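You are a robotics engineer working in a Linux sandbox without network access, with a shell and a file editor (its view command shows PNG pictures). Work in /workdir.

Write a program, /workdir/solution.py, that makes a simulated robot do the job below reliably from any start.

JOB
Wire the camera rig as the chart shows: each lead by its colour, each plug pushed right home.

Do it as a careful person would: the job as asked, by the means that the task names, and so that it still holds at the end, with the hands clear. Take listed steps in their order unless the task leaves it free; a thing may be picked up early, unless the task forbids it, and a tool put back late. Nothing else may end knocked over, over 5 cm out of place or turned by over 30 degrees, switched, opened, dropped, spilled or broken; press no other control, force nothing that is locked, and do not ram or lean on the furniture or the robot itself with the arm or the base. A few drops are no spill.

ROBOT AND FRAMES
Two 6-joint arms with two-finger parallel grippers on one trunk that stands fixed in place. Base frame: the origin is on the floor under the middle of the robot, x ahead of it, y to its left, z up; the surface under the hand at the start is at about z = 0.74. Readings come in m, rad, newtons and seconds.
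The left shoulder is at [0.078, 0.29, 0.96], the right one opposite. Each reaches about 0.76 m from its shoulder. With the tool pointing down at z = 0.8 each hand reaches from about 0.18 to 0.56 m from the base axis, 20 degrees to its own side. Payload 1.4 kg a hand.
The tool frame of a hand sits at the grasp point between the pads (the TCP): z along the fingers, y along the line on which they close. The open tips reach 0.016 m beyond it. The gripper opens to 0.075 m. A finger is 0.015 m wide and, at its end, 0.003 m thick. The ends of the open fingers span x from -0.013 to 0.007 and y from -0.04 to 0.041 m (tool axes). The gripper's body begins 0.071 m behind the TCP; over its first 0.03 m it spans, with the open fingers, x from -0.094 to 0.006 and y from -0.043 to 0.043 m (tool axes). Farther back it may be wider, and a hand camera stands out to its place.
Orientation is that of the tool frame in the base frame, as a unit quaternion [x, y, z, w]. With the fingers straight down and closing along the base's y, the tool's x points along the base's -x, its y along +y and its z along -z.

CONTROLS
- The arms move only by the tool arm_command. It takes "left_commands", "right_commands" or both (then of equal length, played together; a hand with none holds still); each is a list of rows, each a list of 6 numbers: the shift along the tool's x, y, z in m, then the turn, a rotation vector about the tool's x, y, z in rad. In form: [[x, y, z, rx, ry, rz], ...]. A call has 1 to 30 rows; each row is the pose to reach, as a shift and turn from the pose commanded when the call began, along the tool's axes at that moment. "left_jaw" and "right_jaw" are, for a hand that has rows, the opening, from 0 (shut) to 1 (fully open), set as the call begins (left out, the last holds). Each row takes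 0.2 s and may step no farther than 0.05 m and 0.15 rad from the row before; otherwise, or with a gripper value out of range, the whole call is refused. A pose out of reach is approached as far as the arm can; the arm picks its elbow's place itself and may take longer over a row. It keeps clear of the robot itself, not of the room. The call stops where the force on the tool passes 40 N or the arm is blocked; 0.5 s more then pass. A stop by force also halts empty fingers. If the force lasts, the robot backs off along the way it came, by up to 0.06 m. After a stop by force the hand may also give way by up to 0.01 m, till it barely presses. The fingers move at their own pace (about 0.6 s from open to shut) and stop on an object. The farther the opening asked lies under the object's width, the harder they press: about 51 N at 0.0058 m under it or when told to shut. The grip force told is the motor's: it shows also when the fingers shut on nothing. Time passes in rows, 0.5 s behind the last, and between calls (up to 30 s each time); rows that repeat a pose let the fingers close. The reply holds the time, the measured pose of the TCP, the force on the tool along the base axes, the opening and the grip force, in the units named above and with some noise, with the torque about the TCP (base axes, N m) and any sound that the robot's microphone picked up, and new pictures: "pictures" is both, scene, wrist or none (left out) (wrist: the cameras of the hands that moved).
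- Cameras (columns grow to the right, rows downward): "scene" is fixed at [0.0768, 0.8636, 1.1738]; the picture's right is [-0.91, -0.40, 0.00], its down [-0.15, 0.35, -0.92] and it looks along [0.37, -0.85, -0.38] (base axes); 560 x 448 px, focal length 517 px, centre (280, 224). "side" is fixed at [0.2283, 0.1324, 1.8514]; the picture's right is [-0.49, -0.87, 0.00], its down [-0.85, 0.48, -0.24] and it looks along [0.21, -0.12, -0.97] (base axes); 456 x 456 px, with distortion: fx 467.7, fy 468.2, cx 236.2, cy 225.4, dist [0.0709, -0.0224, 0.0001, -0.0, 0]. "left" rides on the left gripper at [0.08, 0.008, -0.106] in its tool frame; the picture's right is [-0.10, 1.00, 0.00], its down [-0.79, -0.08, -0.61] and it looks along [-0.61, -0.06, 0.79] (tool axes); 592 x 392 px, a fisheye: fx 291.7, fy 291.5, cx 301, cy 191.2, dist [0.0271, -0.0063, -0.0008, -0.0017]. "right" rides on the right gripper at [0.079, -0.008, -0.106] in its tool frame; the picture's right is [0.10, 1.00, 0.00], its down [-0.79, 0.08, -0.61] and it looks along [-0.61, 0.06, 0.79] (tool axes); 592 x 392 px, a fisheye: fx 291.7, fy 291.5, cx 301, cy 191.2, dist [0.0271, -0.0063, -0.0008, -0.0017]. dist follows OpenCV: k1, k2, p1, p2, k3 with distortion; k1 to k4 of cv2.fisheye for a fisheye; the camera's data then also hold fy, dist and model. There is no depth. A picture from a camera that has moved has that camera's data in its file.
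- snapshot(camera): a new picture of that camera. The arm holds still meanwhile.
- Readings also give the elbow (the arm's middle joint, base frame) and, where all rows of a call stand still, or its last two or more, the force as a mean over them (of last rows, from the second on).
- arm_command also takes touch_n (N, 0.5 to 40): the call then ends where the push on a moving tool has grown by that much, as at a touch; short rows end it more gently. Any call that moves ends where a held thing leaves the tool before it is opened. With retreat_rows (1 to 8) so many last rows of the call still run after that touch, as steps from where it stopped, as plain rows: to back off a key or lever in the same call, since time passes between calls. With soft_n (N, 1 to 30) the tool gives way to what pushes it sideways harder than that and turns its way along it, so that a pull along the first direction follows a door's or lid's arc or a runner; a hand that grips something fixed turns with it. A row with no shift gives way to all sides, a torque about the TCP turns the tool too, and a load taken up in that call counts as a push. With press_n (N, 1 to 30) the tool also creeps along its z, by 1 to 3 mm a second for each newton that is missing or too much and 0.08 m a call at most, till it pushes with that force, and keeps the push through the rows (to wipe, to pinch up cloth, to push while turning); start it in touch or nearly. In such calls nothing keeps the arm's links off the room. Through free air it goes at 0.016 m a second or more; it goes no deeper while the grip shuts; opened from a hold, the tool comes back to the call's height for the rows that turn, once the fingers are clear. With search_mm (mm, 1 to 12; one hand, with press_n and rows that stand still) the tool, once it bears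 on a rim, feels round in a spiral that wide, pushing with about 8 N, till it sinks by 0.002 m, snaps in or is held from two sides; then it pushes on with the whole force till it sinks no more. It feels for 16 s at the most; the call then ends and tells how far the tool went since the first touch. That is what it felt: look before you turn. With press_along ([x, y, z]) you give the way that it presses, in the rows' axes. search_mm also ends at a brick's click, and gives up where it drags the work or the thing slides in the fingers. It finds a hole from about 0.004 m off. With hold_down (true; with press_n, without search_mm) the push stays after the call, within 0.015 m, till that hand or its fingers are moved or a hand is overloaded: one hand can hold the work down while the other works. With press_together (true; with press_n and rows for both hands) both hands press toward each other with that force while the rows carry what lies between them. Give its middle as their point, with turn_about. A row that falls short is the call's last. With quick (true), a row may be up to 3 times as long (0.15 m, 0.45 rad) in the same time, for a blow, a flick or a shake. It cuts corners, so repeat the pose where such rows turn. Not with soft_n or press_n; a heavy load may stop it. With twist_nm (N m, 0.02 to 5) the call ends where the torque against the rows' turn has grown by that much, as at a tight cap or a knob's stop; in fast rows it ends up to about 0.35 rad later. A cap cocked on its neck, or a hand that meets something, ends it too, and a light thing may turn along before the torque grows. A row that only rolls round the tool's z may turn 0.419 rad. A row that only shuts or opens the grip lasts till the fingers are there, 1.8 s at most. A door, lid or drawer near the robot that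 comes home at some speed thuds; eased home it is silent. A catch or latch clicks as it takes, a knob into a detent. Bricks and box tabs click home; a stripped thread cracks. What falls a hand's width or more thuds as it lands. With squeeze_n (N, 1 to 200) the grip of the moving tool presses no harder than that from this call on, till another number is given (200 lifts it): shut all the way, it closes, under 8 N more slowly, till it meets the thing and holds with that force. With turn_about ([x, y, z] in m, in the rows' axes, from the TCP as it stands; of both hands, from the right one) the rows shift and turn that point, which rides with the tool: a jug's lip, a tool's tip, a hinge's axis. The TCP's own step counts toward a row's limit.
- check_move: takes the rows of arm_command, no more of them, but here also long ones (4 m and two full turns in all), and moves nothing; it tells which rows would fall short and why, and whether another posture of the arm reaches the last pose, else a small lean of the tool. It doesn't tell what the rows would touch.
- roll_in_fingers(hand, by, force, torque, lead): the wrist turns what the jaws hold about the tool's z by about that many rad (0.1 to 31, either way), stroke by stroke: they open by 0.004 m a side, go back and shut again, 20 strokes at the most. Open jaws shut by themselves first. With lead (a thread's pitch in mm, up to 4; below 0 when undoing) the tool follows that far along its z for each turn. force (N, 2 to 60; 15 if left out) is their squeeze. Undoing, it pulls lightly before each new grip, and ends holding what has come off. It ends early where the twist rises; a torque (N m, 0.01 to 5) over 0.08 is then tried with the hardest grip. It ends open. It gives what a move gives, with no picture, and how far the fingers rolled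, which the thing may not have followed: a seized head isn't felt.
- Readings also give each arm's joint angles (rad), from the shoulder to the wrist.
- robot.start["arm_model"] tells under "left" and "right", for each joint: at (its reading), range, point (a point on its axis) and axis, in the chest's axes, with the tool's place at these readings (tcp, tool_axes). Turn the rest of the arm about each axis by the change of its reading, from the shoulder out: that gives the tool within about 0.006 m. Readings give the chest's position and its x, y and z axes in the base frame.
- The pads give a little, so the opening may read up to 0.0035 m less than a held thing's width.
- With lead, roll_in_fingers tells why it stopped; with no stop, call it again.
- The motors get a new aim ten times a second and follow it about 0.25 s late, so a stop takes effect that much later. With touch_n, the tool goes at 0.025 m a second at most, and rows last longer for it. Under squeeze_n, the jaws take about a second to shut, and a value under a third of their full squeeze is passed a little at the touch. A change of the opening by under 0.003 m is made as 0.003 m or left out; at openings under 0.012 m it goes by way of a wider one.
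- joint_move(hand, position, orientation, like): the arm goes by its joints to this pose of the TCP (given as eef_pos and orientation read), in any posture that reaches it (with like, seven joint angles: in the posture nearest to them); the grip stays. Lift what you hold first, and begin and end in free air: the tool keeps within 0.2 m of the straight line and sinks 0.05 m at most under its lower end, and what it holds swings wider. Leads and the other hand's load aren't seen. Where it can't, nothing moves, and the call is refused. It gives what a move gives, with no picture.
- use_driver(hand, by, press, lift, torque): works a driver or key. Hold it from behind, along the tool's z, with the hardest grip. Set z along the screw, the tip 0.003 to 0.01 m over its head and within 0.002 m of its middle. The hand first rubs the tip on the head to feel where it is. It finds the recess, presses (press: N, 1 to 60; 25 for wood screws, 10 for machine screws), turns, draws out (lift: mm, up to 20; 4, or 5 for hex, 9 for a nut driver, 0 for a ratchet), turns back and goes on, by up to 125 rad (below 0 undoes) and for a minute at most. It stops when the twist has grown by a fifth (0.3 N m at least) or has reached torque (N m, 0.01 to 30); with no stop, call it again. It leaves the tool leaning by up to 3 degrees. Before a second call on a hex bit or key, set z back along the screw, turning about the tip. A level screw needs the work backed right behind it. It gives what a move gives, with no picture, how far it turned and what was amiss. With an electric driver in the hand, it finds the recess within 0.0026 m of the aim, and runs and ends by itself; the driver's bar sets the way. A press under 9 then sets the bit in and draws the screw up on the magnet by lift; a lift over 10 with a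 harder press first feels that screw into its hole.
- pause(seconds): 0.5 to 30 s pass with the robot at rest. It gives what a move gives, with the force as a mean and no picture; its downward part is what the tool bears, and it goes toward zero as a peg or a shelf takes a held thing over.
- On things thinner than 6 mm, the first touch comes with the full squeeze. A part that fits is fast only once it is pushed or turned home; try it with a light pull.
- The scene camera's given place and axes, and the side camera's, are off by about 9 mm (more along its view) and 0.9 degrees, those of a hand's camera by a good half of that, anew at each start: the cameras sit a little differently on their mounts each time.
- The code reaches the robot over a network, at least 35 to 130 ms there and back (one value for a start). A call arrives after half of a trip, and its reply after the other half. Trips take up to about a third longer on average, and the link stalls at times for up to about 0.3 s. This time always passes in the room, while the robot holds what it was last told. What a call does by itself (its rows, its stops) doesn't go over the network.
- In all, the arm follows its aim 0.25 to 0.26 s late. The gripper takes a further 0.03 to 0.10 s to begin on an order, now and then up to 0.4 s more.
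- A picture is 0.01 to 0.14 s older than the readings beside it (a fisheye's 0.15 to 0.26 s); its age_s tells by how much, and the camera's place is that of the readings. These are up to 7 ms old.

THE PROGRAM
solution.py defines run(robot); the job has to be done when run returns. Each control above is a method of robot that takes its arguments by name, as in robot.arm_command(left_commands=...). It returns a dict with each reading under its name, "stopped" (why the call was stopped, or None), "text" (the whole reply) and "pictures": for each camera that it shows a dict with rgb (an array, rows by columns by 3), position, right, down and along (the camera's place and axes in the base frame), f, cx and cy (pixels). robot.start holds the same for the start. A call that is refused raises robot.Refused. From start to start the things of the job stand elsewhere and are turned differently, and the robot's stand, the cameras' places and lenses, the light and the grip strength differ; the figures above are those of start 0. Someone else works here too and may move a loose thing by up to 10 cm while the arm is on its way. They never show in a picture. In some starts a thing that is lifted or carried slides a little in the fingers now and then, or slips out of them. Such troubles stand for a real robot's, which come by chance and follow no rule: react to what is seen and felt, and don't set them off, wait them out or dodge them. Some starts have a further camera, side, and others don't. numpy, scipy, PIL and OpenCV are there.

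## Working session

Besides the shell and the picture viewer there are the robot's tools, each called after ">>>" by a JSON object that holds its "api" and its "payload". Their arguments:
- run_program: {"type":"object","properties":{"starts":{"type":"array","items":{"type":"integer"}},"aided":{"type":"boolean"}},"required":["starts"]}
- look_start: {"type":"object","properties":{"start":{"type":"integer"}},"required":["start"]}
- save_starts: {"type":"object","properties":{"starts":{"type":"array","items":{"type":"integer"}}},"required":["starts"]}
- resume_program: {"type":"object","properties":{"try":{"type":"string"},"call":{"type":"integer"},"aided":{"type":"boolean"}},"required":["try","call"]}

Start 0 reads:
t: 0.0
left_eef_pos: [0.2994, 0.1454, 0.9937]
left_orientation: [0.001, 1.0, -0.005, 0.002]
left_contact_force: [0.4, 1.0, -0.4]
left_ft_torque: [0.0, -0.01, -0.02]
left_gripper_width: 0.075
left_grasp_force: 0.0
left_joint angles: [0.496, 0.187, 0.0, 1.566, 1.381, 1.562, 0.494]
left_elbow: [0.121, 0.267, 1.219]
right_eef_pos: [0.2781, -0.4409, 0.9903]
right_orientation: [0.001, 1.0, -0.007, 0.0]
right_contact_force: [-0.7, 0.3, 0.0]
right_ft_torque: [0.0, -0.01, -0.04]
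right_gripper_width: 0.075
right_grasp_force: 0.1
right_joint angles: [-0.487, 0.091, 0.0, 1.689, 1.354, 1.583, -0.485]
right_elbow: [0.0989, -0.3201, 1.2228]
chest position: [-0.0001, -0.0, 0.9599]
chest axes: [[1.0, 0.0, 0.0], [0.0, 1.0, 0.0], [0.0, 0.0, 1.0]]
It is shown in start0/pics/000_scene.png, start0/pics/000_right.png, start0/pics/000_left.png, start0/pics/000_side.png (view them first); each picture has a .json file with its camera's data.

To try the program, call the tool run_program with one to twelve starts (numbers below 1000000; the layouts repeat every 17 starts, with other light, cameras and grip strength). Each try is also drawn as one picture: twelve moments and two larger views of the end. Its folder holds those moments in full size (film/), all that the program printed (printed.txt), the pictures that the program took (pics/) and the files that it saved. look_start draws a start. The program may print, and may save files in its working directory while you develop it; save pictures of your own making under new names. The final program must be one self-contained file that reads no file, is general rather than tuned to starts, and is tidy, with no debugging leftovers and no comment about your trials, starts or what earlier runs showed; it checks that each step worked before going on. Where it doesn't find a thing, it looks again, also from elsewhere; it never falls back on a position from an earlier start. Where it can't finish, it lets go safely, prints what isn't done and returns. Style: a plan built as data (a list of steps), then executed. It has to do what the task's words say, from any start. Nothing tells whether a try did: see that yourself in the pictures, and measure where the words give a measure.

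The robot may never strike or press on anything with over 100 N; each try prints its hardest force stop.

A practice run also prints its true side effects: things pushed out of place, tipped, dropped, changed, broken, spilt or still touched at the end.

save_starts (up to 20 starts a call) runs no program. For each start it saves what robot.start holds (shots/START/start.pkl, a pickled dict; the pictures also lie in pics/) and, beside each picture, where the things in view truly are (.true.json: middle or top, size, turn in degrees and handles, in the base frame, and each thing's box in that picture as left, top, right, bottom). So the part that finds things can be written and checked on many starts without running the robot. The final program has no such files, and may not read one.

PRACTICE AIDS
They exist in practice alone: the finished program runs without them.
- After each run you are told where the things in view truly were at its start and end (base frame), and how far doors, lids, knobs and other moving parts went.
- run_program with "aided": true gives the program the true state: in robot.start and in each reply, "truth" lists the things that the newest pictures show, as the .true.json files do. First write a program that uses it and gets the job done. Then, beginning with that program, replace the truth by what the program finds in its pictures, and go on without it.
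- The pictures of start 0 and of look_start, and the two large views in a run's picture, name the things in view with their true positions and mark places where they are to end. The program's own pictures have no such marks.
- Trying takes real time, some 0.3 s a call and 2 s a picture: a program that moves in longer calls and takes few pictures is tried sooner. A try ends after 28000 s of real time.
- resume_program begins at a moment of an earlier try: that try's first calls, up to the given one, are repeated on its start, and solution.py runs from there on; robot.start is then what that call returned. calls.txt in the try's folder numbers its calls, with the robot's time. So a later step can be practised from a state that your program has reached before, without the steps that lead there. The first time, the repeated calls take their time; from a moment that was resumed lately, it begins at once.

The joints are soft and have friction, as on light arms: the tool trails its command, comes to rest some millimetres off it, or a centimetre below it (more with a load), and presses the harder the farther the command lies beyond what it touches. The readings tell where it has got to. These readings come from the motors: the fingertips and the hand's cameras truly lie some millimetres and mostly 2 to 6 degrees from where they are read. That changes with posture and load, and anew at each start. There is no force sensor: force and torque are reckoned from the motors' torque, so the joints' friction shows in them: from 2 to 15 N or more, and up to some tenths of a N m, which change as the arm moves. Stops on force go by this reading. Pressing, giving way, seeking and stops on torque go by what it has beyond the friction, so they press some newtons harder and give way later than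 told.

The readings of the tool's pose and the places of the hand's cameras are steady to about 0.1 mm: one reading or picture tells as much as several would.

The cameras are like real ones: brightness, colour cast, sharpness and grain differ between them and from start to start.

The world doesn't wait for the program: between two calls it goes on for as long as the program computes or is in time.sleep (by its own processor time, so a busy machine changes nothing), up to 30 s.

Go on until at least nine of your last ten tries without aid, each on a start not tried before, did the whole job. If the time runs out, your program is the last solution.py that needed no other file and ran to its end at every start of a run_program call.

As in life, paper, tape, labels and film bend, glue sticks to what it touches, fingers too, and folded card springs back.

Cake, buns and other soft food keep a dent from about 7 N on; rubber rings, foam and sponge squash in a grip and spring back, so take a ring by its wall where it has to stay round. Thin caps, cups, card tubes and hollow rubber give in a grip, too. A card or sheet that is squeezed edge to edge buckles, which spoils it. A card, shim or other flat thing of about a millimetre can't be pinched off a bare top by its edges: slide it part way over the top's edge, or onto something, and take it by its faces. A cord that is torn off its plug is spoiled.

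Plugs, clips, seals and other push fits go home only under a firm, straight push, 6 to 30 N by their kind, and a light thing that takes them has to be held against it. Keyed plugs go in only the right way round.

```bash
cd /workdir; ls -laR . | head -50; cat start0/pics/*.json; nproc; free -g; python3 -V
```

```text
.:
total 16
drwxr-xr-x  4 agent agent 4096 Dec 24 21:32 .
drwxr-xr-x 22 root  root  4096 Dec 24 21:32 ..
drwxr-xr-x  2 agent agent 4096 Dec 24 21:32 pics
drwxr-xr-x  3 agent agent 4096 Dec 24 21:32 start0

./pics:
total 8
drwxr-xr-x 2 agent agent 4096 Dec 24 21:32 .
drwxr-xr-x 4 agent agent 4096 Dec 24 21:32 ..

./start0:
total 12
drwxr-xr-x 3 agent agent 4096 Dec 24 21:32 .
drwxr-xr-x 4 agent agent 4096 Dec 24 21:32 ..
drwxr-xr-x 2 agent agent 4096 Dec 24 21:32 pics

./start0/pics:
total 1376
drwxr-xr-x 2 agent agent   4096 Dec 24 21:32 .
drwxr-xr-x 3 agent agent   4096 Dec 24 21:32 ..
-rw-r--r-- 1 agent agent    272 Jan  1  1970 000_left.json
-rw-r--r-- 1 agent agent 300725 Jan  1  1970 000_left.png
-rw-r--r-- 1 agent agent    277 Jan  1  1970 000_right.json
-rw-r--r-- 1 agent agent 355136 Jan  1  1970 000_right.png
-rw-r--r-- 1 agent agent    197 Jan  1  1970 000_scene.json
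-rw-r--r-- 1 agent agent 421381 Jan  1  1970 000_scene.png
-rw-r--r-- 1 agent agent    274 Jan  1  1970 000_side.json
-rw-r--r-- 1 agent agent 302466 Jan  1  1970 000_side.png
{"position": [0.2199, 0.155, 1.1], "right": [0.0978, 0.9951, -0.0113], "down": [0.7856, -0.0703, 0.6149], "along": [0.611, -0.069, -0.7885], "f": 291.7, "cx": 301.0, "cy": 191.2, "fy": 291.5, "dist": [0.0271, -0.0063, -0.0008, -0.0017], "model": "fisheye", "age_s": 0.222}{"position": [0.1986, -0.4475, 1.0974], "right": [-0.0976, 0.9951, -0.0148], "down": [0.7873, 0.0864, 0.6106], "along": [0.6089, 0.048, -0.7919], "f": 291.7, "cx": 301.0, "cy": 191.2, "fy": 291.5, "dist": [0.0271, -0.0063, -0.0008, -0.0017], "model": "fisheye", "age_s": 0.213}{"position": [0.0768, 0.8636, 1.1738], "right": [-0.9147, -0.4042, 0.0], "down": [-0.1545, 0.3497, -0.924], "along": [0.3734, -0.8452, -0.3823], "f": 517.1, "cx": 280.0, "cy": 224.0, "age_s": 0.03}{"position": [0.2283, 0.1324, 1.8514], "right": [-0.4899, -0.8718, 0.0], "down": [-0.846, 0.4754, -0.2416], "along": [0.2106, -0.1184, -0.9704], "f": 467.7, "cx": 236.2, "cy": 225.4, "fy": 468.2, "dist": [0.0709, -0.0224, 0.0001, -0.0, 0], "model": "radial", "age_s": 0.051}2
               total        used        free      shared  buff/cache   available
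Mem:               3           0           3           0           0           3
Swap:              0           0           0
Python 3.13.15
```

View /workdir/start0/pics/000_scene.png

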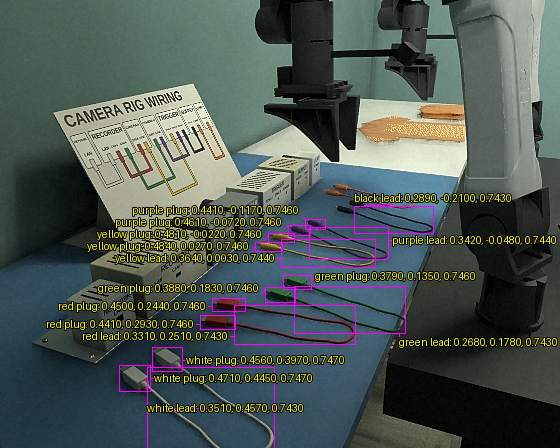

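View /workdir/start0/pics/000_right.png

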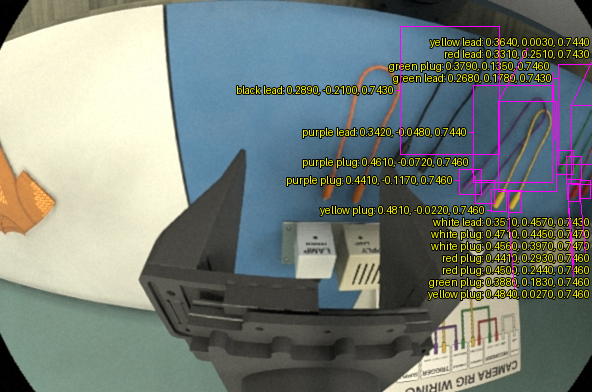

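View /workdir/start0/pics/000_left.png

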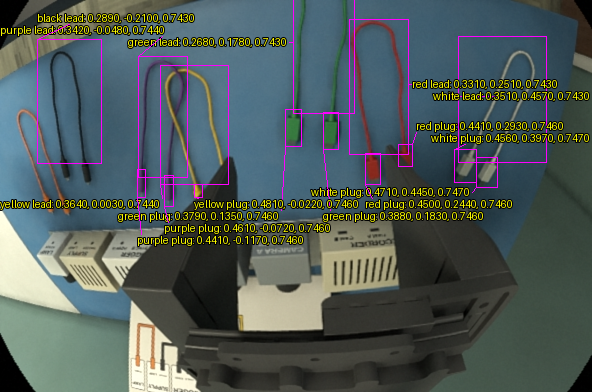

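View /workdir/start0/pics/000_side.png

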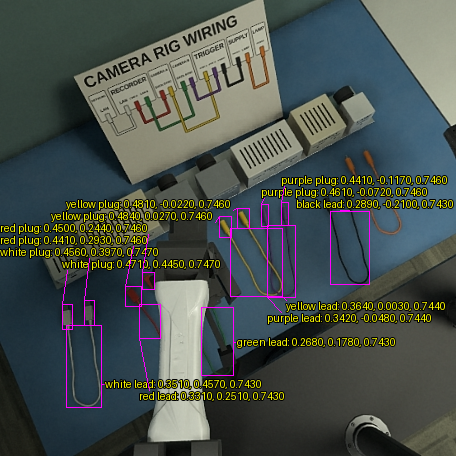

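>>> {"api": "save_starts", "payload": {"starts": [0,1,2,3,4,5,6,7,8,9,10,11,12,13,14,15,16]}}

```text
shots/0: start.pkl, pics/000_scene.true.json, pics/000_right.true.json, pics/000_left.true.json, pics/000_side.true.json
shots/1: start.pkl, pics/000_scene.true.json, pics/000_right.true.json, pics/000_left.true.json, pics/000_side.true.json
shots/2: start.pkl, pics/000_scene.true.json, pics/000_right.true.json, pics/000_left.true.json, pics/000_side.true.json
shots/3: start.pkl, pics/000_scene.true.json, pics/000_right.true.json, pics/000_left.true.json, pics/000_side.true.json
shots/4: start.pkl, pics/000_scene.true.json, pics/000_right.true.json, pics/000_left.true.json, pics/000_side.true.json
shots/5: start.pkl, pics/000_scene.true.json, pics/000_right.true.json, pics/000_left.true.json, pics/000_side.true.json
shots/6: start.pkl, pics/000_scene.true.json, pics/000_right.true.json, pics/000_left.true.json, pics/000_side.true.json
shots/7: start.pkl, pics/000_scene.true.json, pics/000_right.true.json, pics/000_left.true.json, pics/000_side.true.json
shots/8: start.pkl, pics/000_scene.true.json, pics/000_right.true.json, pics/000_left.true.json, pics/000_side.true.json
shots/9: start.pkl, pics/000_scene.true.json, pics/000_right.true.json, pics/000_left.true.json, pics/000_side.true.json
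shots/10: start.pkl, pics/000_scene.true.json, pics/000_right.true.json, pics/000_left.true.json, pics/000_side.true.json
shots/11: start.pkl, pics/000_scene.true.json, pics/000_right.true.json, pics/000_left.true.json, pics/000_side.true.json
shots/12: start.pkl, pics/000_scene.true.json, pics/000_right.true.json, pics/000_left.true.json, pics/000_side.true.json
shots/13: start.pkl, pics/000_scene.true.json, pics/000_right.true.json, pics/000_left.true.json, pics/000_side.true.json
shots/14: start.pkl, pics/000_scene.true.json, pics/000_right.true.json, pics/000_left.true.json, pics/000_side.true.json
shots/15: start.pkl, pics/000_scene.true.json, pics/000_right.true.json, pics/000_left.true.json, pics/000_side.true.json
shots/16: start.pkl, pics/000_scene.true.json, pics/000_right.true.json, pics/000_left.true.json, pics/000_side.true.json
```

```bash
cd /workdir; ls shots/0 shots/0/pics; cat shots/0/pics/000_side.true.json | head -c 6000; echo; python3 -c "
import pickle
d=pickle.load(open('shots/0/start.pkl','rb'))
for k,v in d.items():
    if k=='pictures':
        for c,p in v.items(): print(c,{a:(b if a!='rgb' else b.shape) for a,b in p.items()})
    else: print(k,v)
"; pip list 2>/dev/null; which gcc g++ cc
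```

```text
shots/0:
pics
start.pkl

shots/0/pics:
000_left.json
000_left.png
000_left.true.json
000_right.json
000_right.png
000_right.true.json
000_scene.json
000_scene.png
000_scene.true.json
000_side.json
000_side.png
000_side.true.json
{"time_s": 0.0, "things": [{"name": "white lead", "centre": [0.351, 0.457, 0.743], "corners": [[0.431, 0.405, 0.747], [0.446, 0.453, 0.747], [0.292, 0.497, 0.742], [0.274, 0.46, 0.742]], "top_z": 0.747, "box": [66, 325, 101, 407]}, {"name": "white plug", "centre": [0.471, 0.445, 0.747], "size": [0.017, 0.014, 0.056], "yaw": -108.0, "tilt": 90, "foot_top_z": [0.74, 0.754], "box": [62, 304, 72, 329]}, {"name": "white plug", "centre": [0.456, 0.397, 0.747], "size": [0.017, 0.014, 0.056], "yaw": -108.0, "tilt": 90, "foot_top_z": [0.74, 0.754], "box": [84, 300, 94, 325]}, {"name": "red lead", "centre": [0.331, 0.251, 0.743], "corners": [[0.259, 0.221, 0.742], [0.426, 0.24, 0.746], [0.417, 0.289, 0.746], [0.256, 0.261, 0.742]], "top_z": 0.746, "box": [139, 304, 160, 338]}, {"name": "red plug", "centre": [0.441, 0.293, 0.746], "size": [0.017, 0.012, 0.052], "yaw": -80.0, "tilt": 90, "foot_top_z": [0.74, 0.752], "box": [125, 286, 141, 306]}, {"name": "red plug", "centre": [0.45, 0.244, 0.746], "size": [0.017, 0.012, 0.052], "yaw": -80.0, "tilt": 90, "foot_top_z": [0.74, 0.752], "box": [142, 272, 154, 289]}, {"name": "green lead", "centre": [0.268, 0.178, 0.743], "corners": [[0.355, 0.14, 0.746], [0.364, 0.187, 0.746], [0.195, 0.205, 0.742], [0.189, 0.172, 0.742]], "top_z": 0.746, "box": [201, 307, 233, 375]}, {"name": "green plug", "centre": [0.388, 0.183, 0.746], "size": [0.017, 0.012, 0.052], "yaw": -98.0, "tilt": 90, "foot_top_z": [0.74, 0.752]}, {"name": "green plug", "centre": [0.379, 0.135, 0.746], "size": [0.017, 0.012, 0.052], "yaw":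 -101.0, "tilt": 90, "foot_top_z": [0.74, 0.752]}, {"name": "yellow lead", "centre": [0.364, 0.003, 0.744], "corners": [[0.29, -0.018, 0.743], [0.454, -0.022, 0.746], [0.457, 0.027, 0.746], [0.295, 0.022, 0.742]], "top_z": 0.746, "box": [230, 228, 282, 296]}, {"name": "yellow plug", "centre": [0.484, 0.027, 0.746], "size": [0.013, 0.013, 0.057], "yaw": -90.0, "tilt": 90, "foot_top_z": [0.74, 0.753], "box": [219, 216, 231, 237]}, {"name": "yellow plug", "centre": [0.481, -0.022, 0.746], "size": [0.013, 0.013, 0.057], "yaw": -91.0, "tilt": 90, "foot_top_z": [0.739, 0.754], "box": [237, 208, 249, 228]}, {"name": "purple lead", "centre": [0.342, -0.048, 0.744], "corners": [[0.417, -0.106, 0.746], [0.436, -0.064, 0.746], [0.29, -0.001, 0.746], [0.268, -0.039, 0.743]], "top_z": 0.746, "box": [267, 225, 295, 297]}, {"name": "purple plug", "centre": [0.461, -0.072, 0.746], "size": [0.013, 0.013, 0.057], "yaw": -108.0, "tilt": 90, "foot_top_z": [0.739, 0.754], "box": [261, 204, 268, 226]}, {"name": "purple plug", "centre": [0.441, -0.117, 0.746], "size": [0.013, 0.013, 0.057], "yaw": -114.0, "tilt": 90, "foot_top_z": [0.739, 0.754], "box": [281, 202, 288, 225]}, {"name": "black lead", "centre": [0.289, -0.21, 0.743], "corners": [[0.37, -0.261, 0.746], [0.385, -0.213, 0.746], [0.224, -0.171, 0.742], [0.211, -0.206, 0.742]], "top_z": 0.746, "box": [330, 211, 369, 284]}]}
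stopped None
text t: 0.0
left_eef_pos: [0.2994, 0.1454, 0.9937]
left_orientation: [0.001, 1.0, -0.005, 0.002]
left_contact_force: [0.4, 1.0, -0.4]
left_ft_torque: [0.0, -0.01, -0.02]
left_gripper_width: 0.075
left_grasp_force: 0.0
left_joint angles: [0.496, 0.187, 0.0, 1.566, 1.381, 1.562, 0.494]
left_elbow: [0.121, 0.267, 1.219]
right_eef_pos: [0.2781, -0.4409, 0.9903]
right_orientation: [0.001, 1.0, -0.007, 0.0]
right_contact_force: [-0.7, 0.3, 0.0]
right_ft_torque: [0.0, -0.01, -0.04]
right_gripper_width: 0.075
right_grasp_force: 0.1
right_joint angles: [-0.487, 0.091, 0.0, 1.689, 1.354, 1.583, -0.485]
right_elbow: [0.0989, -0.3201, 1.2228]
chest position: [-0.0001, -0.0, 0.9599]
chest axes: [[1.0, 0.0, 0.0], [0.0, 1.0, 0.0], [0.0, 0.0, 1.0]]
t 0.0
left_eef_pos [0.2994, 0.1454, 0.9937]
left_orientation [0.001, 1.0, -0.005, 0.002]
left_contact_force [0.4, 1.0, -0.4]
left_ft_torque [0.0, -0.01, -0.02]
left_gripper_width 0.075
left_grasp_force 0.0
left_joint angles [0.496, 0.187, 0.0, 1.566, 1.381, 1.562, 0.494]
left_elbow [0.121, 0.267, 1.219]
right_eef_pos [0.2781, -0.4409, 0.9903]
right_orientation [0.001, 1.0, -0.007, 0.0]
right_contact_force [-0.7, 0.3, 0.0]
right_ft_torque [0.0, -0.01, -0.04]
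right_gripper_width 0.075
right_grasp_force 0.1
right_joint angles [-0.487, 0.091, 0.0, 1.689, 1.354, 1.583, -0.485]
right_elbow [0.0989, -0.3201, 1.2228]
chest position [-0.0001, -0.0, 0.9599]
chest axes [[1.0, 0.0, 0.0], [0.0, 1.0, 0.0], [0.0, 0.0, 1.0]]
scene {'position': array([0.0768, 0.8636, 1.1738]), 'right': array([-0.9147, -0.4042,  0.    ]), 'down': array([-0.1545,  0.3497, -0.924 ]), 'along': array([ 0.3734, -0.8452, -0.3823]), 'f': 517.1, 'cx': 280.0, 'cy': 224.0, 'age_s': 0.03, 'rgb': (448, 560, 3)}
right {'position': array([ 0.1986, -0.4475,  1.0974]), 'right': array([-0.0976,  0.9951, -0.0148]), 'down': array([0.7873, 0.0864, 0.6106]), 'along': array([ 0.6089,  0.048 , -0.7919]), 'f': 291.7, 'cx': 301.0, 'cy': 191.2, 'fy': 291.5, 'dist': array([ 0.0271, -0.0063, -0.0008, -0.0017]), 'model': 'fisheye', 'age_s': 0.213, 'rgb': (392, 592, 3)}
left {'position': array([0.2199, 0.155 , 1.1   ]), 'right': array([ 0.0978,  0.9951, -0.0113]), 'down': array([ 0.7856, -0.0703,  0.6149]), 'along': array([ 0.611 , -0.069 , -0.7885]), 'f': 291.7, 'cx': 301.0, 'cy': 191.2, 'fy': 291.5, 'dist': array([ 0.0271, -0.0063, -0.0008, -0.0017]), 'model': 'fisheye', 'age_s': 0.222, 'rgb': (392, 592, 3)}
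side {'position': array([0.2283, 0.1324, 1.8514]), 'right': array([-0.4899, -0.8718,  0.    ]), 'down': array([-0.846 ,  0.4754, -0.2416]), 'along': array([ 0.2106, -0.1184, -0.9704]), 'f': 467.7, 'cx': 236.2, 'cy': 225.4, 'fy': 468.2, 'dist': array([ 0.0709, -0.0224,  0.0001, -0.    ,  0.    ]), 'model': 'radial', 'age_s': 0.051, 'rgb': (456, 456, 3)}
arm_model {'left': {'at': [0.4955, 0.1871, 0.0, 1.56521, 1.38125, 1.56242, 0.49393], 'range': [[-2.58309, 3.01942], [-1.53589, 2.05949], [0.0, 0.0], [0.03491, 3.05433], [-1.53589, 1.53589], [0.03491, 3.10669], [-2.05949, 2.05949]], 'point': [[0.06, 0.3, -0.0409], [0.0776, 0.2905, 0.0], [0.0776, 0.2905, 0.0], [0.1208, 0.2671, 0.2594], [0.3423, 0.1474, 0.2741], [0.3776, 0.1284, 0.2005], [0.343, 0.1468, 0.1648]], 'axis': [[0.0, 0.0, -1.0], [0.4754, 0.8798, 0.0], [0.0, 0.0, 0.0], [0.4754, 0.8798, 0.0], [0.4754, 0.8798, 0.0], [0.8797, -0.4754, 0.0079], [-0.003, 0.0111, 0.9999]], 'slides': [False, False, False, False, False, False, False], 'tcp': [0.2994, 0.1454, 0.0337], 'tool_axes': [[-1.0, 0.0015, -0.003], [0.0015, 0.9999, -0.0111], [0.003, -0.0111, -0.9999]]}, 'right': {'at': [-0.48625, 0.09041, 0.0, 1.69018, 1.35403, 1.58336, -0.48538], 'range': [[-2.58309, 3.01942], [-1.53589, 2.05949], [0.0, 0.0], [0.03491, 3.05433], [-1.53589, 1.53589], [0.03491, 3.10669], [-2.05949, 2.05949]], 'point': [[0.06, -0.3, -0.0409], [0.0777, -0.3093, 0.0], [0.0777, -0.3093, 0.0], [0.0988, -0.3205, 0.2629], [0.3217, -0.4383, 0.2706], [0.357, -0.457, 0.1969], [0.3221, -0.439, 0.1613]], 'axis': [[0.0, 0.0, 1.0], [0.4673, 0.8841, 0.0], [0.0, 0.0, 0.0], [0.4673, 0.8841, 0.0], [0.4673, 0.8841, 0.0], [-0.8841, 0.4673, -0.007], [0.0003, -0.0144, -0.9999]], 'slides': [False, False, False, False, False, False, False], 'tcp': [0.2782, -0.4409, 0.0303], 'tool_axes':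 [[-1.0, 0.001, -0.0003], [0.001, 0.9999, -0.0144], [0.0003, -0.0144, -0.9999]]}}which: no gcc in (/usr/local/sbin:/usr/local/bin:/usr/sbin:/usr/bin:/sbin:/bin)
which: no g++ in (/usr/local/sbin:/usr/local/bin:/usr/sbin:/usr/bin:/sbin:/bin)
which: no cc in (/usr/local/sbin:/usr/local/bin:/usr/sbin:/usr/bin:/sbin:/bin)
```

```bash
cd /workdir; python3 -c "
import numpy, scipy, cv2, PIL; print(numpy.__version__, scipy.__version__, cv2.__version__, PIL.__version__)
import pkgutil; print(sorted(m.name for m in pkgutil.iter_modules() if not m.name.startswith('_'))[-0:])
"; python3 - <<'E'
import pickle, numpy as np, cv2
ims=[]
for s in range(17):
    d=pickle.load(open(f'/workdir/shots/{s}/start.pkl','rb'))
    print(s, d['left_eef_pos'], d['right_eef_pos'], d['chest position'], {c:(p['rgb'].shape,round(p['f']),np.round(p['position'],2).tolist(),p.get('model')) for c,p in d['pictures'].items()})
E
```

```text
2.3.5 1.16.1 4.12.0 12.3.0
['OpenGL', 'PIL', 'abc', 'absl', 'antigravity', 'argparse', 'array', 'ast', 'asyncio', 'base64', 'bdb', 'binascii', 'bisect', 'bz2', 'cProfile', 'calendar', 'cmath', 'cmd', 'code', 'codecs', 'codeop', 'collections', 'colorsys', 'compileall', 'concurrent', 'configparser', 'contextlib', 'contextvars', 'copy', 'copyreg', 'csv', 'ctypes', 'curses', 'cv2', 'dataclasses', 'datetime', 'dbm', 'decimal', 'difflib', 'dis', 'doctest', 'email', 'encodings', 'ensurepip', 'enum', 'etils', 'fcntl', 'filecmp', 'fileinput', 'fnmatch', 'fractions', 'fsspec', 'ftplib', 'functools', 'genericpath', 'getopt', 'getpass', 'gettext', 'glfw', 'glob', 'graphlib', 'grp', 'gzip', 'hashlib', 'heapq', 'hmac', 'html', 'http', 'idlelib', 'imaplib', 'importlib', 'importlib_resources', 'inspect', 'io', 'ipaddress', 'json', 'keyword', 'linecache', 'locale', 'logging', 'lzma', 'mailbox',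 'math', 'mimetypes', 'mmap', 'modulefinder', 'mujoco', 'multiprocessing', 'netrc', 'ntpath', 'nturl2path', 'numbers', 'numpy', 'opcode', 'operator', 'optparse', 'os', 'pathlib', 'pdb', 'pickle', 'pickletools', 'pkgutil', 'platform', 'plistlib', 'poplib', 'posixpath', 'pprint', 'profile', 'pstats', 'pty', 'py_compile', 'pyclbr', 'pydoc', 'pydoc_data', 'pyexpat', 'queue', 'quopri', 'random', 're', 'readline', 'reprlib', 'resource', 'rlcompleter', 'robot_link', 'runpy', 'sched', 'scipy', 'secrets', 'select', 'selectors', 'shelve', 'shlex', 'shutil', 'signal', 'site', 'smtplib', 'socket', 'socketserver', 'sqlite3', 'sre_compile', 'sre_constants', 'sre_parse', 'ssl', 'stat', 'statistics', 'string', 'stringprep', 'struct', 'subprocess', 'symtable', 'sysconfig', 'syslog', 'tabnanny', 'tarfile', 'tempfile', 'termios', 'test', 'textwrap', 'this', 'threading', 'timeit', 'tkinter', 'token', 'tokenize', 'tomllib', 'trace', 'traceback', 'tracemalloc', 'tty', 'turtle', 'turtledemo', 'types', 'typing', 'typing_extensions', 'unicodedata', 'unittest', 'urllib', 'uuid', 'venv', 'warnings', 'wave', 'weakref', 'webbrowser', 'wsgiref', 'xml', 'xmlrpc', 'xxlimited', 'xxlimited_35', 'xxsubtype', 'zipapp', 'zipfile', 'zipimport', 'zipp', 'zlib', 'zoneinfo']
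0 [0.2994, 0.1454, 0.9937] [0.2781, -0.4409, 0.9903] [-0.0001, -0.0, 0.9599] {'scene': ((448, 560, 3), 517, [0.08, 0.86, 1.17], None), 'right': ((392, 592, 3), 292, [0.2, -0.45, 1.1], 'fisheye'), 'left': ((392, 592, 3), 292, [0.22, 0.16, 1.1], 'fisheye'), 'side': ((456, 456, 3), 468, [0.23, 0.13, 1.85], 'radial')}
1 [0.2842, 0.177, 0.9926] [0.2719, -0.4486, 0.9906] [0.0, -0.0001, 0.9601] {'scene': ((448, 560, 3), 540, [-0.02, 0.8, 1.15], None), 'right': ((392, 592, 3), 292, [0.19, -0.45, 1.1], 'fisheye'), 'left': ((392, 592, 3), 292, [0.2, 0.18, 1.1], 'fisheye'), 'side': ((456, 456, 3), 592, [0.02, 0.35, 2.11], 'radial')}
2 [0.3054, 0.1319, 1.0136] [0.2629, -0.0742, 0.9925] [-0.0002, 0.0001, 0.9599] {'scene': ((448, 560, 3), 404, [0.24, -0.7, 1.49], None), 'right': ((392, 592, 3), 292, [0.18, -0.08, 1.1], 'fisheye'), 'left': ((392, 592, 3), 292, [0.23, 0.14, 1.12], 'fisheye'), 'side': ((456, 456, 3), 425, [-0.07, 0.76, 1.28], 'radial')}
3 [0.3224, 0.2283, 0.9931] [0.3015, -0.3981, 0.9902] [0.0, 0.0001, 0.9601] {'scene': ((448, 560, 3), 527, [0.01, 0.84, 1.28], None), 'right': ((392, 592, 3), 292, [0.22, -0.4, 1.1], 'fisheye'), 'left': ((392, 592, 3), 292, [0.24, 0.24, 1.1], 'fisheye'), 'side': ((456, 456, 3), 622, [-0.24, 1.21, 2.0], 'radial')}
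4 [0.2994, 0.1459, 1.0291] [0.2755, -0.4429, 0.9897] [-0.0, -0.0, 0.9599] {'scene': ((448, 560, 3), 508, [0.25, 0.83, 1.24], None), 'right': ((392, 592, 3), 292, [0.2, -0.45, 1.1], 'fisheye'), 'left': ((392, 592, 3), 292, [0.22, 0.16, 1.14], 'fisheye'), 'side': ((456, 456, 3), 445, [0.19, 0.21, 1.8], 'radial')}
5 [0.2541, 0.4762, 0.9904] [0.2708, -0.4493, 0.9903] [0.0001, -0.0001, 0.9599] {'scene': ((448, 560, 3), 513, [0.23, 0.9, 1.08], None), 'right': ((392, 592, 3), 292, [0.19, -0.46, 1.1], 'fisheye'), 'left': ((392, 592, 3), 292, [0.18, 0.48, 1.1], 'fisheye'), 'side': ((456, 456, 3), 397, [0.08, 0.18, 1.79], 'radial')}
6 [0.2532, 0.4774, 0.9904] [0.2523, -0.1071, 1.0157] [0.0001, -0.0001, 0.9601] {'scene': ((448, 560, 3), 541, [0.3, 0.95, 1.12], None), 'right': ((392, 592, 3), 292, [0.17, -0.12, 1.12], 'fisheye'), 'left': ((392, 592, 3), 292, [0.17, 0.48, 1.1], 'fisheye'), 'side': ((456, 456, 3), 482, [0.17, 0.25, 1.82], 'radial')}
7 [0.2971, 0.1503, 0.9929] [0.3097, -0.1217, 0.993] [-0.0002, -0.0002, 0.9599] {'scene': ((448, 560, 3), 565, [0.23, 0.83, 1.39], None), 'right': ((392, 592, 3), 292, [0.23, -0.13, 1.1], 'fisheye'), 'left': ((392, 592, 3), 292, [0.22, 0.16, 1.1], 'fisheye'), 'side': ((456, 456, 3), 538, [0.13, -0.84, 1.1], 'radial')}
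8 [0.2962, 0.1507, 0.9929] [0.3136, -0.1108, 0.9931] [0.0, -0.0001, 0.96] {'scene': ((448, 560, 3), 615, [-0.12, 0.94, 1.69], None), 'right': ((392, 592, 3), 292, [0.23, -0.12, 1.1], 'fisheye'), 'left': ((392, 592, 3), 292, [0.22, 0.16, 1.1], 'fisheye'), 'side': ((456, 456, 3), 591, [0.02, -0.81, 1.09], 'radial')}
9 [0.3119, 0.1241, 0.9932] [0.2893, -0.1668, 0.9928] [-0.0001, 0.0002, 0.96] {'scene': ((448, 560, 3), 552, [0.22, 0.78, 1.06], None), 'right': ((392, 592, 3), 292, [0.21, -0.18, 1.1], 'fisheye'), 'left': ((392, 592, 3), 292, [0.23, 0.13, 1.1], 'fisheye'), 'side': ((456, 456, 3), 460, [0.22, -0.89, 1.3], 'radial')}
10 [0.2889, 0.169, 0.9929] [0.2632, -0.0739, 0.993] [0.0001, -0.0001, 0.9598] {'scene': ((448, 560, 3), 615, [-0.08, -1.48, 1.49], None), 'right': ((392, 592, 3), 292, [0.18, -0.08, 1.1], 'fisheye'), 'left': ((392, 592, 3), 292, [0.21, 0.18, 1.1], 'fisheye'), 'side': ((456, 456, 3), 474, [0.12, -0.8, 1.24], 'radial')}
11 [0.3076, 0.1295, 0.9933] [0.3112, -0.1201, 0.9934] [-0.0001, 0.0001, 0.96] {'scene': ((448, 560, 3), 570, [0.23, 0.73, 1.44], None), 'right': ((392, 592, 3), 292, [0.23, -0.13, 1.1], 'fisheye'), 'left': ((392, 592, 3), 292, [0.23, 0.14, 1.1], 'fisheye'), 'side': ((456, 456, 3), 622, [-0.07, -1.1, 1.33], 'radial')}
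12 [0.2824, 0.1768, 0.9926] [0.2736, -0.4446, 0.9901] [0.0001, 0.0002, 0.9602] {'scene': ((448, 560, 3), 553, [0.13, 0.86, 1.24], None), 'right': ((392, 592, 3), 292, [0.19, -0.45, 1.1], 'fisheye'), 'left': ((392, 592, 3), 292, [0.2, 0.19, 1.1], 'fisheye'), 'side': ((456, 456, 3), 482, [0.29, -0.88, 1.22], 'radial')}
13 [0.2884, 0.1694, 0.9932] [0.2724, -0.4481, 0.9906] [-0.0001, 0.0, 0.9599] {'scene': ((448, 560, 3), 539, [-0.04, 0.81, 1.16], None), 'right': ((392, 592, 3), 292, [0.19, -0.45, 1.1], 'fisheye'), 'left': ((392, 592, 3), 292, [0.21, 0.18, 1.1], 'fisheye'), 'side': ((456, 456, 3), 473, [0.21, -0.14, 1.85], 'radial')}
14 [0.2963, 0.1526, 1.0257] [0.2544, -0.0973, 1.0297] [-0.0001, -0.0002, 0.9598] {'scene': ((448, 560, 3), 549, [0.2, 0.9, 1.21], None), 'right': ((392, 592, 3), 292, [0.18, -0.11, 1.14], 'fisheye'), 'left': ((392, 592, 3), 292, [0.22, 0.16, 1.13], 'fisheye'), 'side': ((456, 456, 3), 479, [0.2, -0.83, 1.21], 'radial')}
15 [0.3273, 0.2217, 0.9933] [0.3133, -0.1139, 0.9935] [-0.0001, 0.0002, 0.9601] {'scene': ((448, 560, 3), 234, [0.02, -0.0, 1.48], None), 'right': ((392, 592, 3), 292, [0.23, -0.12, 1.1], 'fisheye'), 'left': ((392, 592, 3), 292, [0.25, 0.23, 1.1], 'fisheye'), 'side': ((456, 456, 3), 475, [0.04, 0.81, 1.13], 'radial')}
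16 [0.2877, 0.1689, 1.0283] [0.2767, -0.4439, 1.0109] [0.0001, -0.0002, 0.9601] {'scene': ((448, 560, 3), 564, [0.09, 0.79, 1.24], None), 'right': ((392, 592, 3), 292, [0.2, -0.45, 1.12], 'fisheye'), 'left': ((392, 592, 3), 292, [0.21, 0.18, 1.14], 'fisheye'), 'side': ((456, 456, 3), 459, [0.22, -0.13, 1.83], 'radial')}
```

```bash
cd /workdir; mkdir -p v; python3 - <<'E'
import pickle, numpy as np, cv2
for g in range(0,17,4):
    rows=[]
    for s in range(g,min(g+4,17)):
        d=pickle.load(open(f'/workdir/shots/{s}/start.pkl','rb'))
        r=[]
        for c in ['scene','side','left']:
            im=d['pictures'][c]['rgb']
            o=np.zeros((456,im.shape[1],3),np.uint8); o[:im.shape[0]]=im
            cv2.putText(o,f'{s} {c}',(5,20),0,0.6,(255,255,0),2)
            r.append(o)
        rows.append(np.hstack(r))
    cv2.imwrite(f'v/ov{g}.png',np.vstack(rows)[:,:,::-1])
E
```

```text
(no output)
```

View /workdir/v/ov0.png

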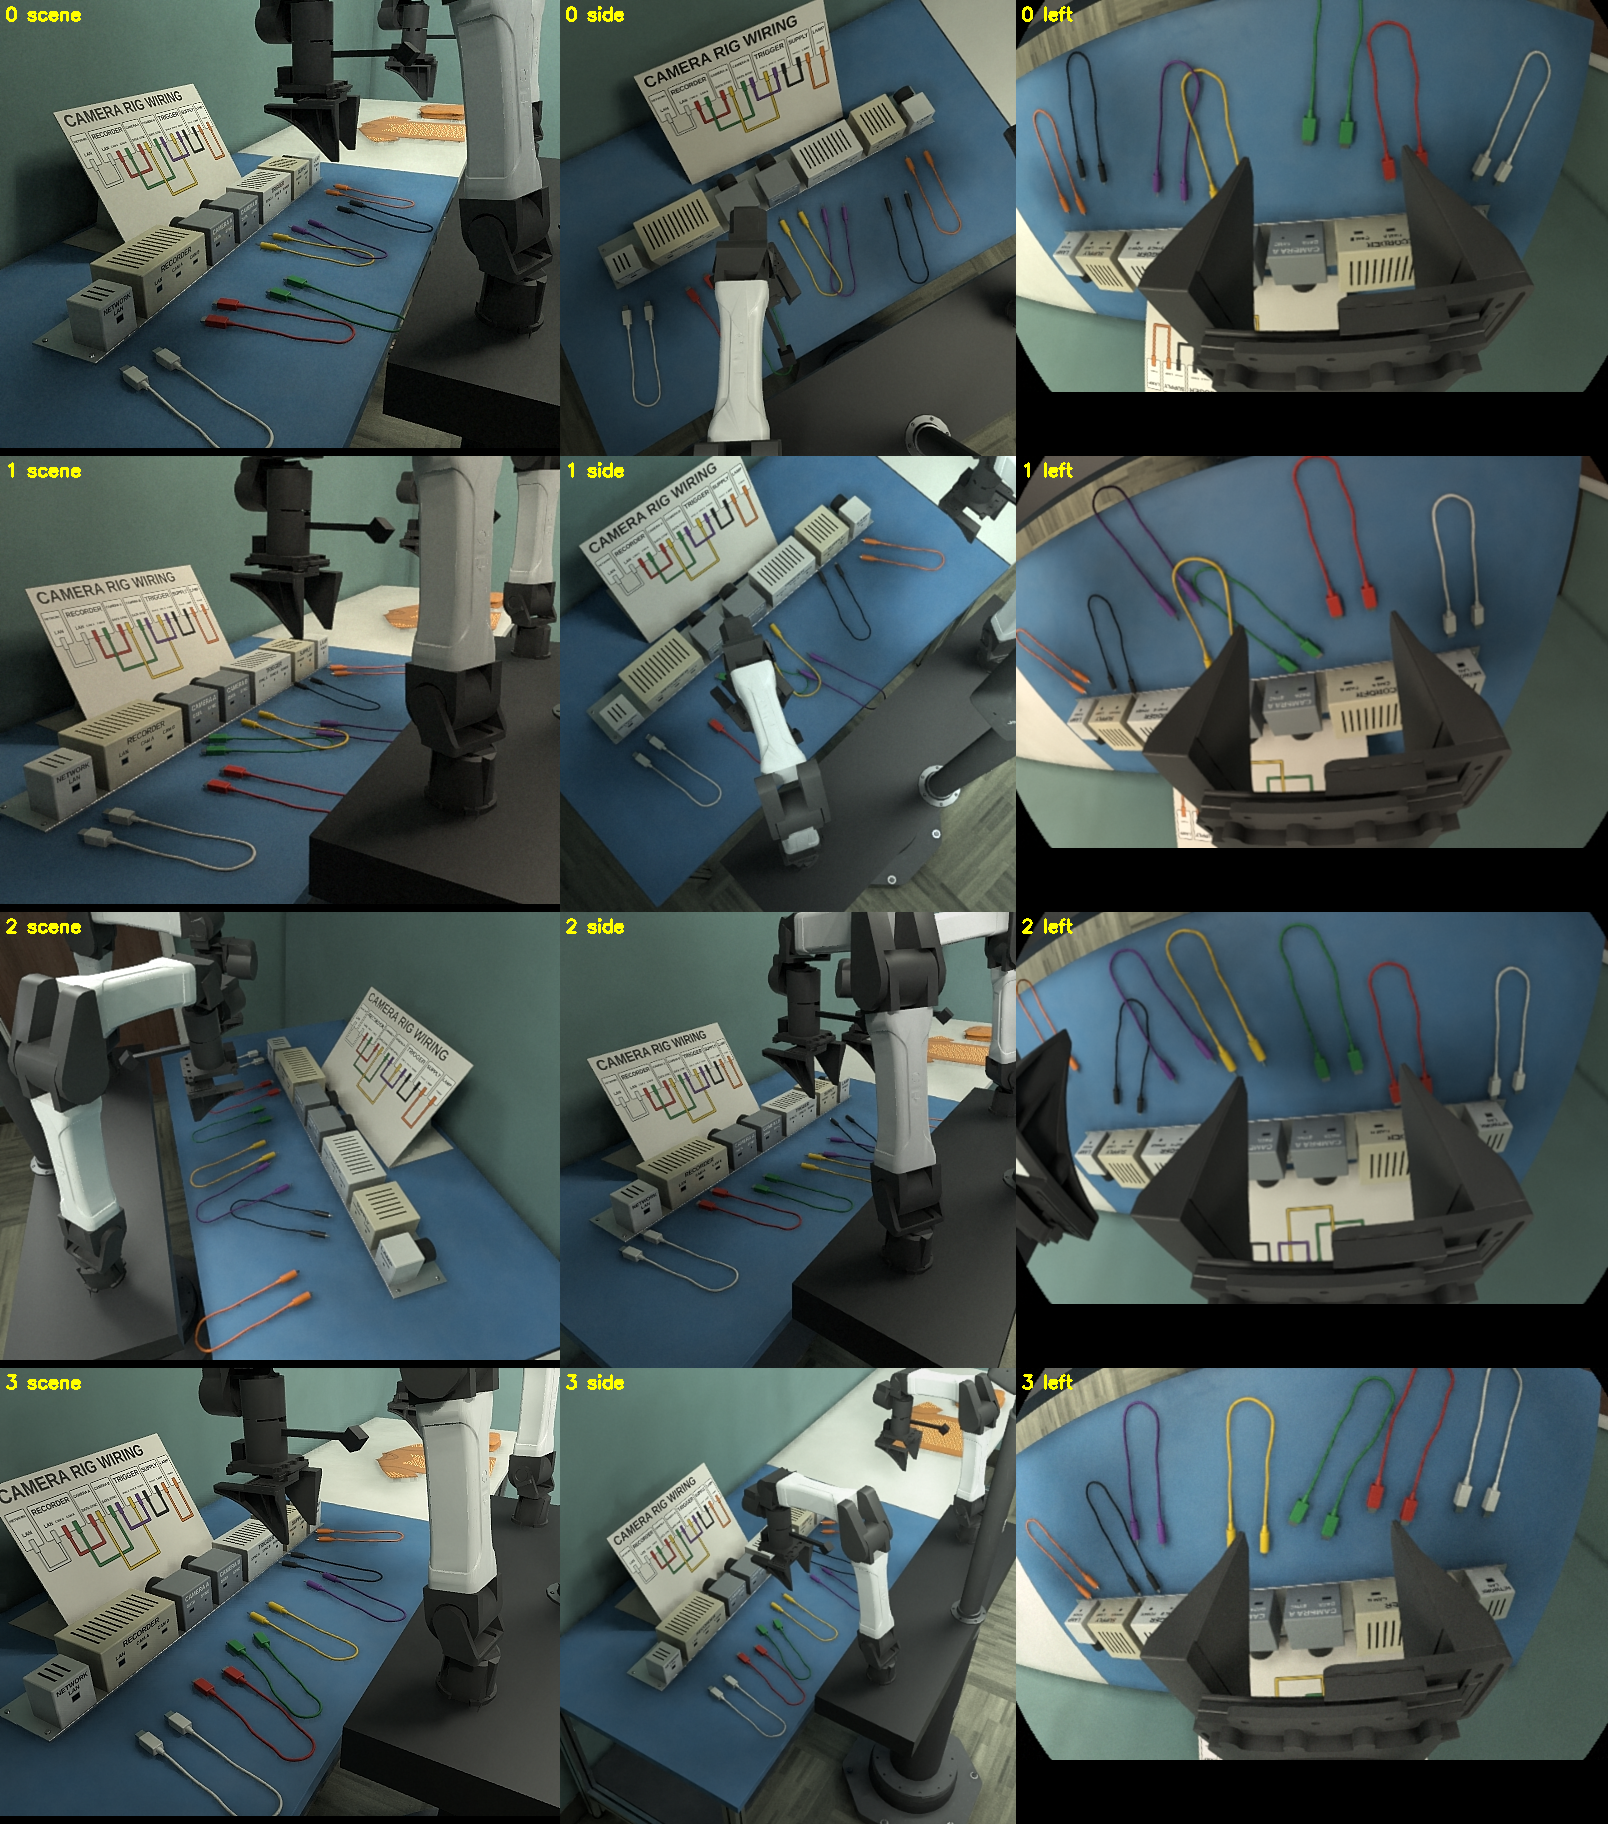

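View /workdir/v/ov4.png

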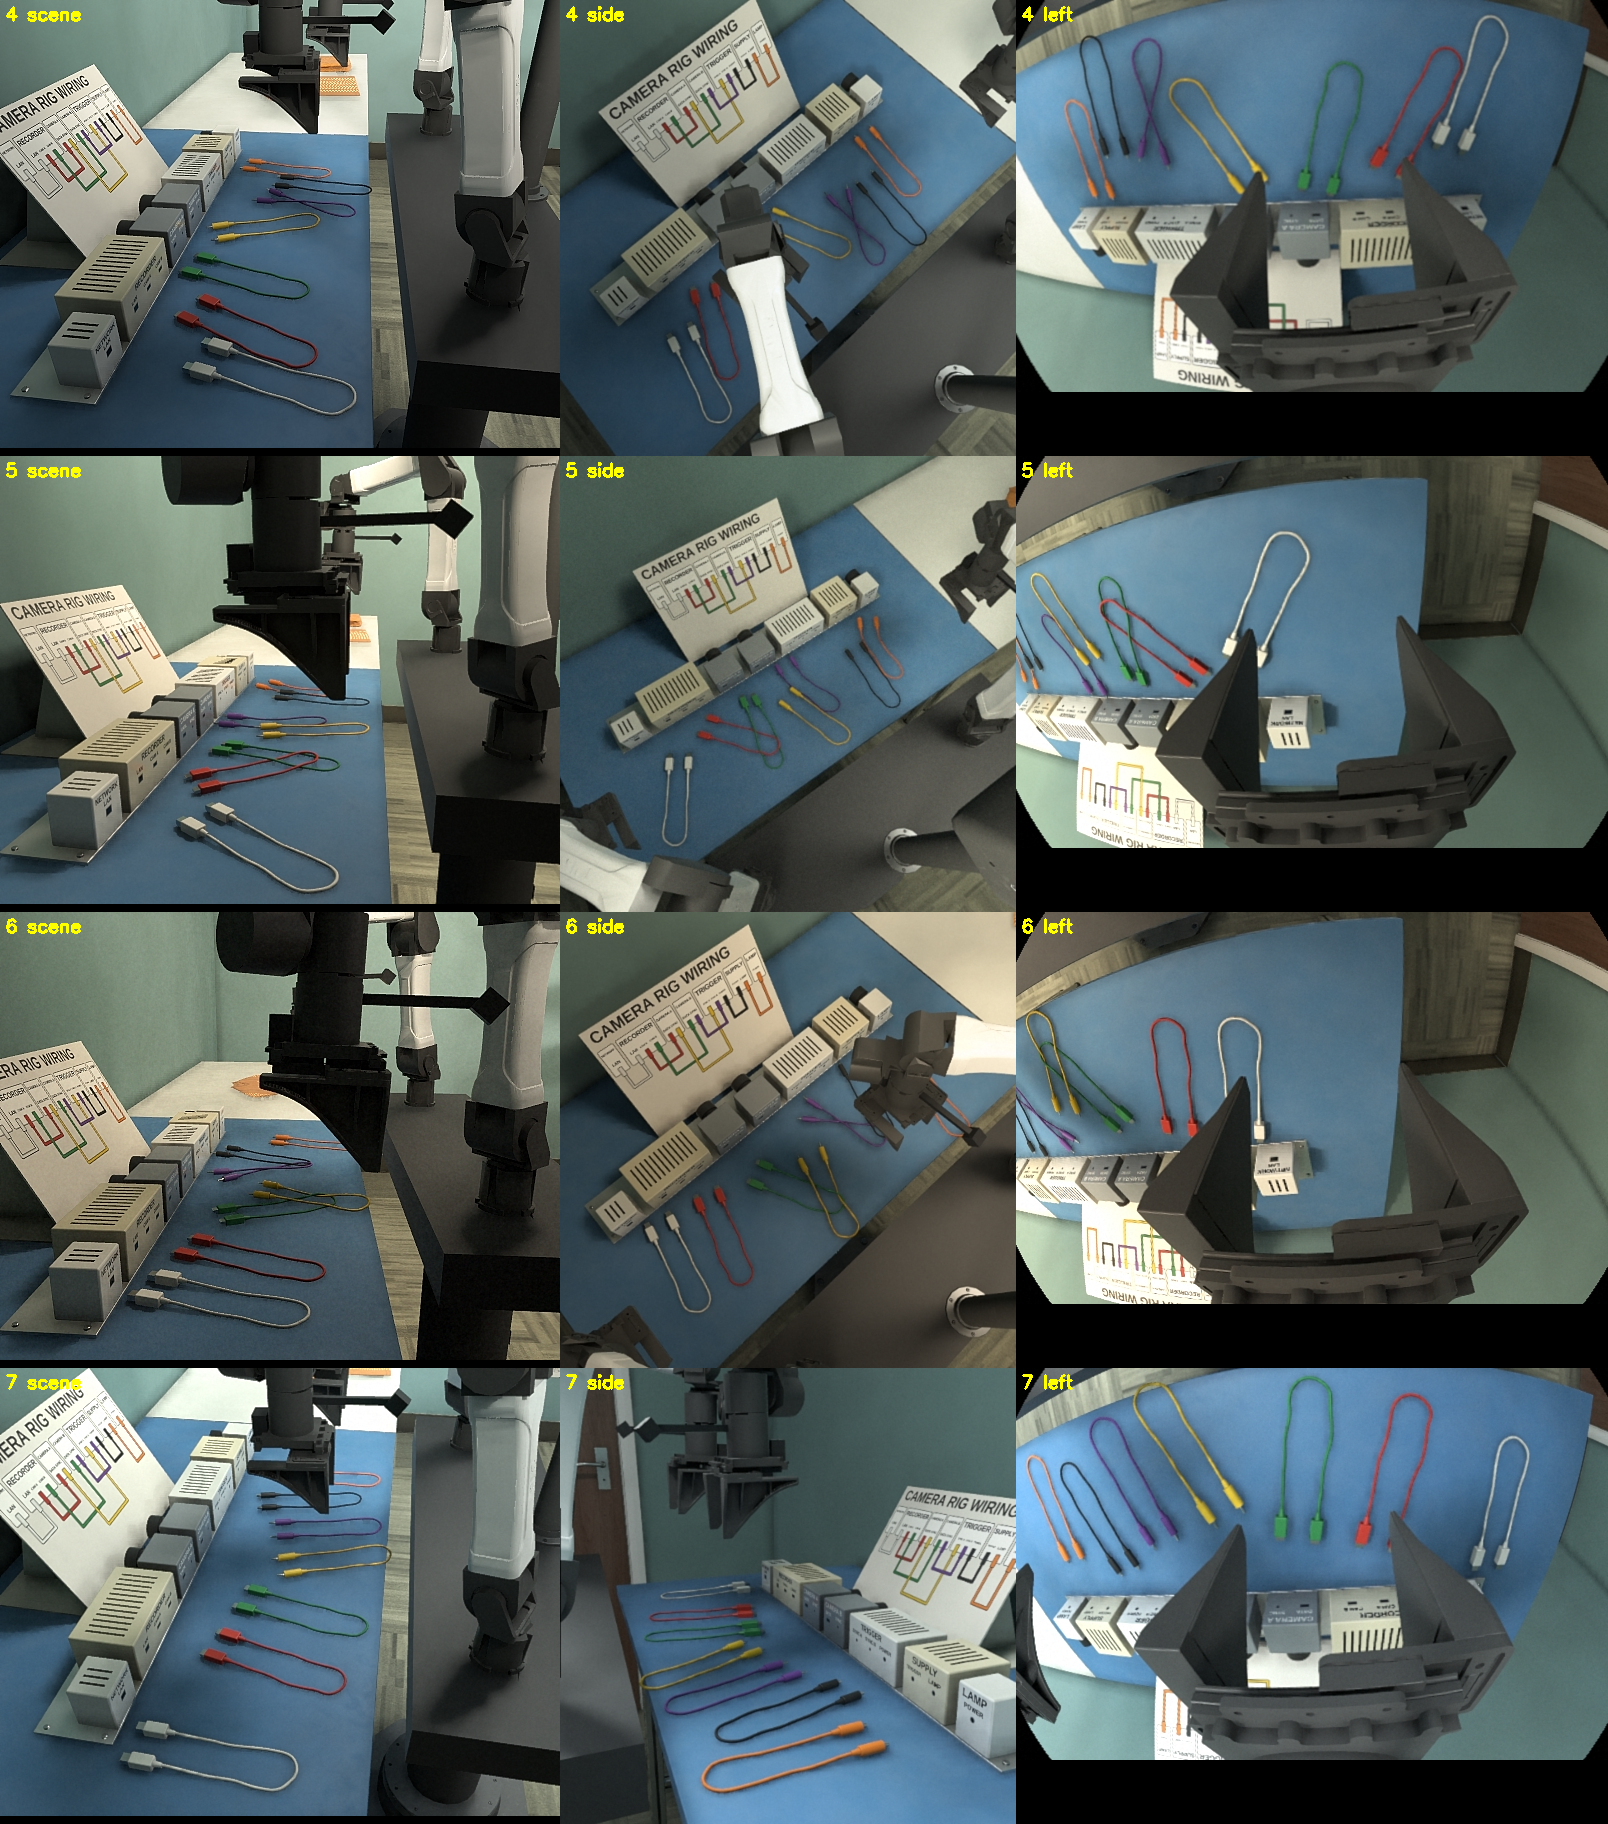

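```bash
cd /workdir; python3 - <<'E'
import pickle, numpy as np, cv2
r=[]
for s in range(8,17):
    d=pickle.load(open(f'/workdir/shots/{s}/start.pkl','rb'))
    im=d['pictures']['scene']['rgb'].copy()
    cv2.putText(im,f'{s}',(5,20),0,0.6,(255,255,0),2)
    r.append(im)
cv2.imwrite('v/ov8.png',np.vstack([np.hstack(r[i:i+3]) for i in (0,3,6)])[:,:,::-1])
d=pickle.load(open(f'/workdir/shots/0/start.pkl','rb'))
a=cv2.resize(d['pictures']['side']['rgb'][0:190,60:300],None,fx=4,fy=4,interpolation=cv2.INTER_CUBIC)
d=pickle.load(open(f'/workdir/shots/7/start.pkl','rb'))
b=cv2.resize(d['pictures']['side']['rgb'][180:370,216:456],None,fx=4,fy=4,interpolation=cv2.INTER_CUBIC)
cv2.imwrite('v/a.png',np.hstack([a,b])[:,:,::-1])
E
```

```text
(no output)
```

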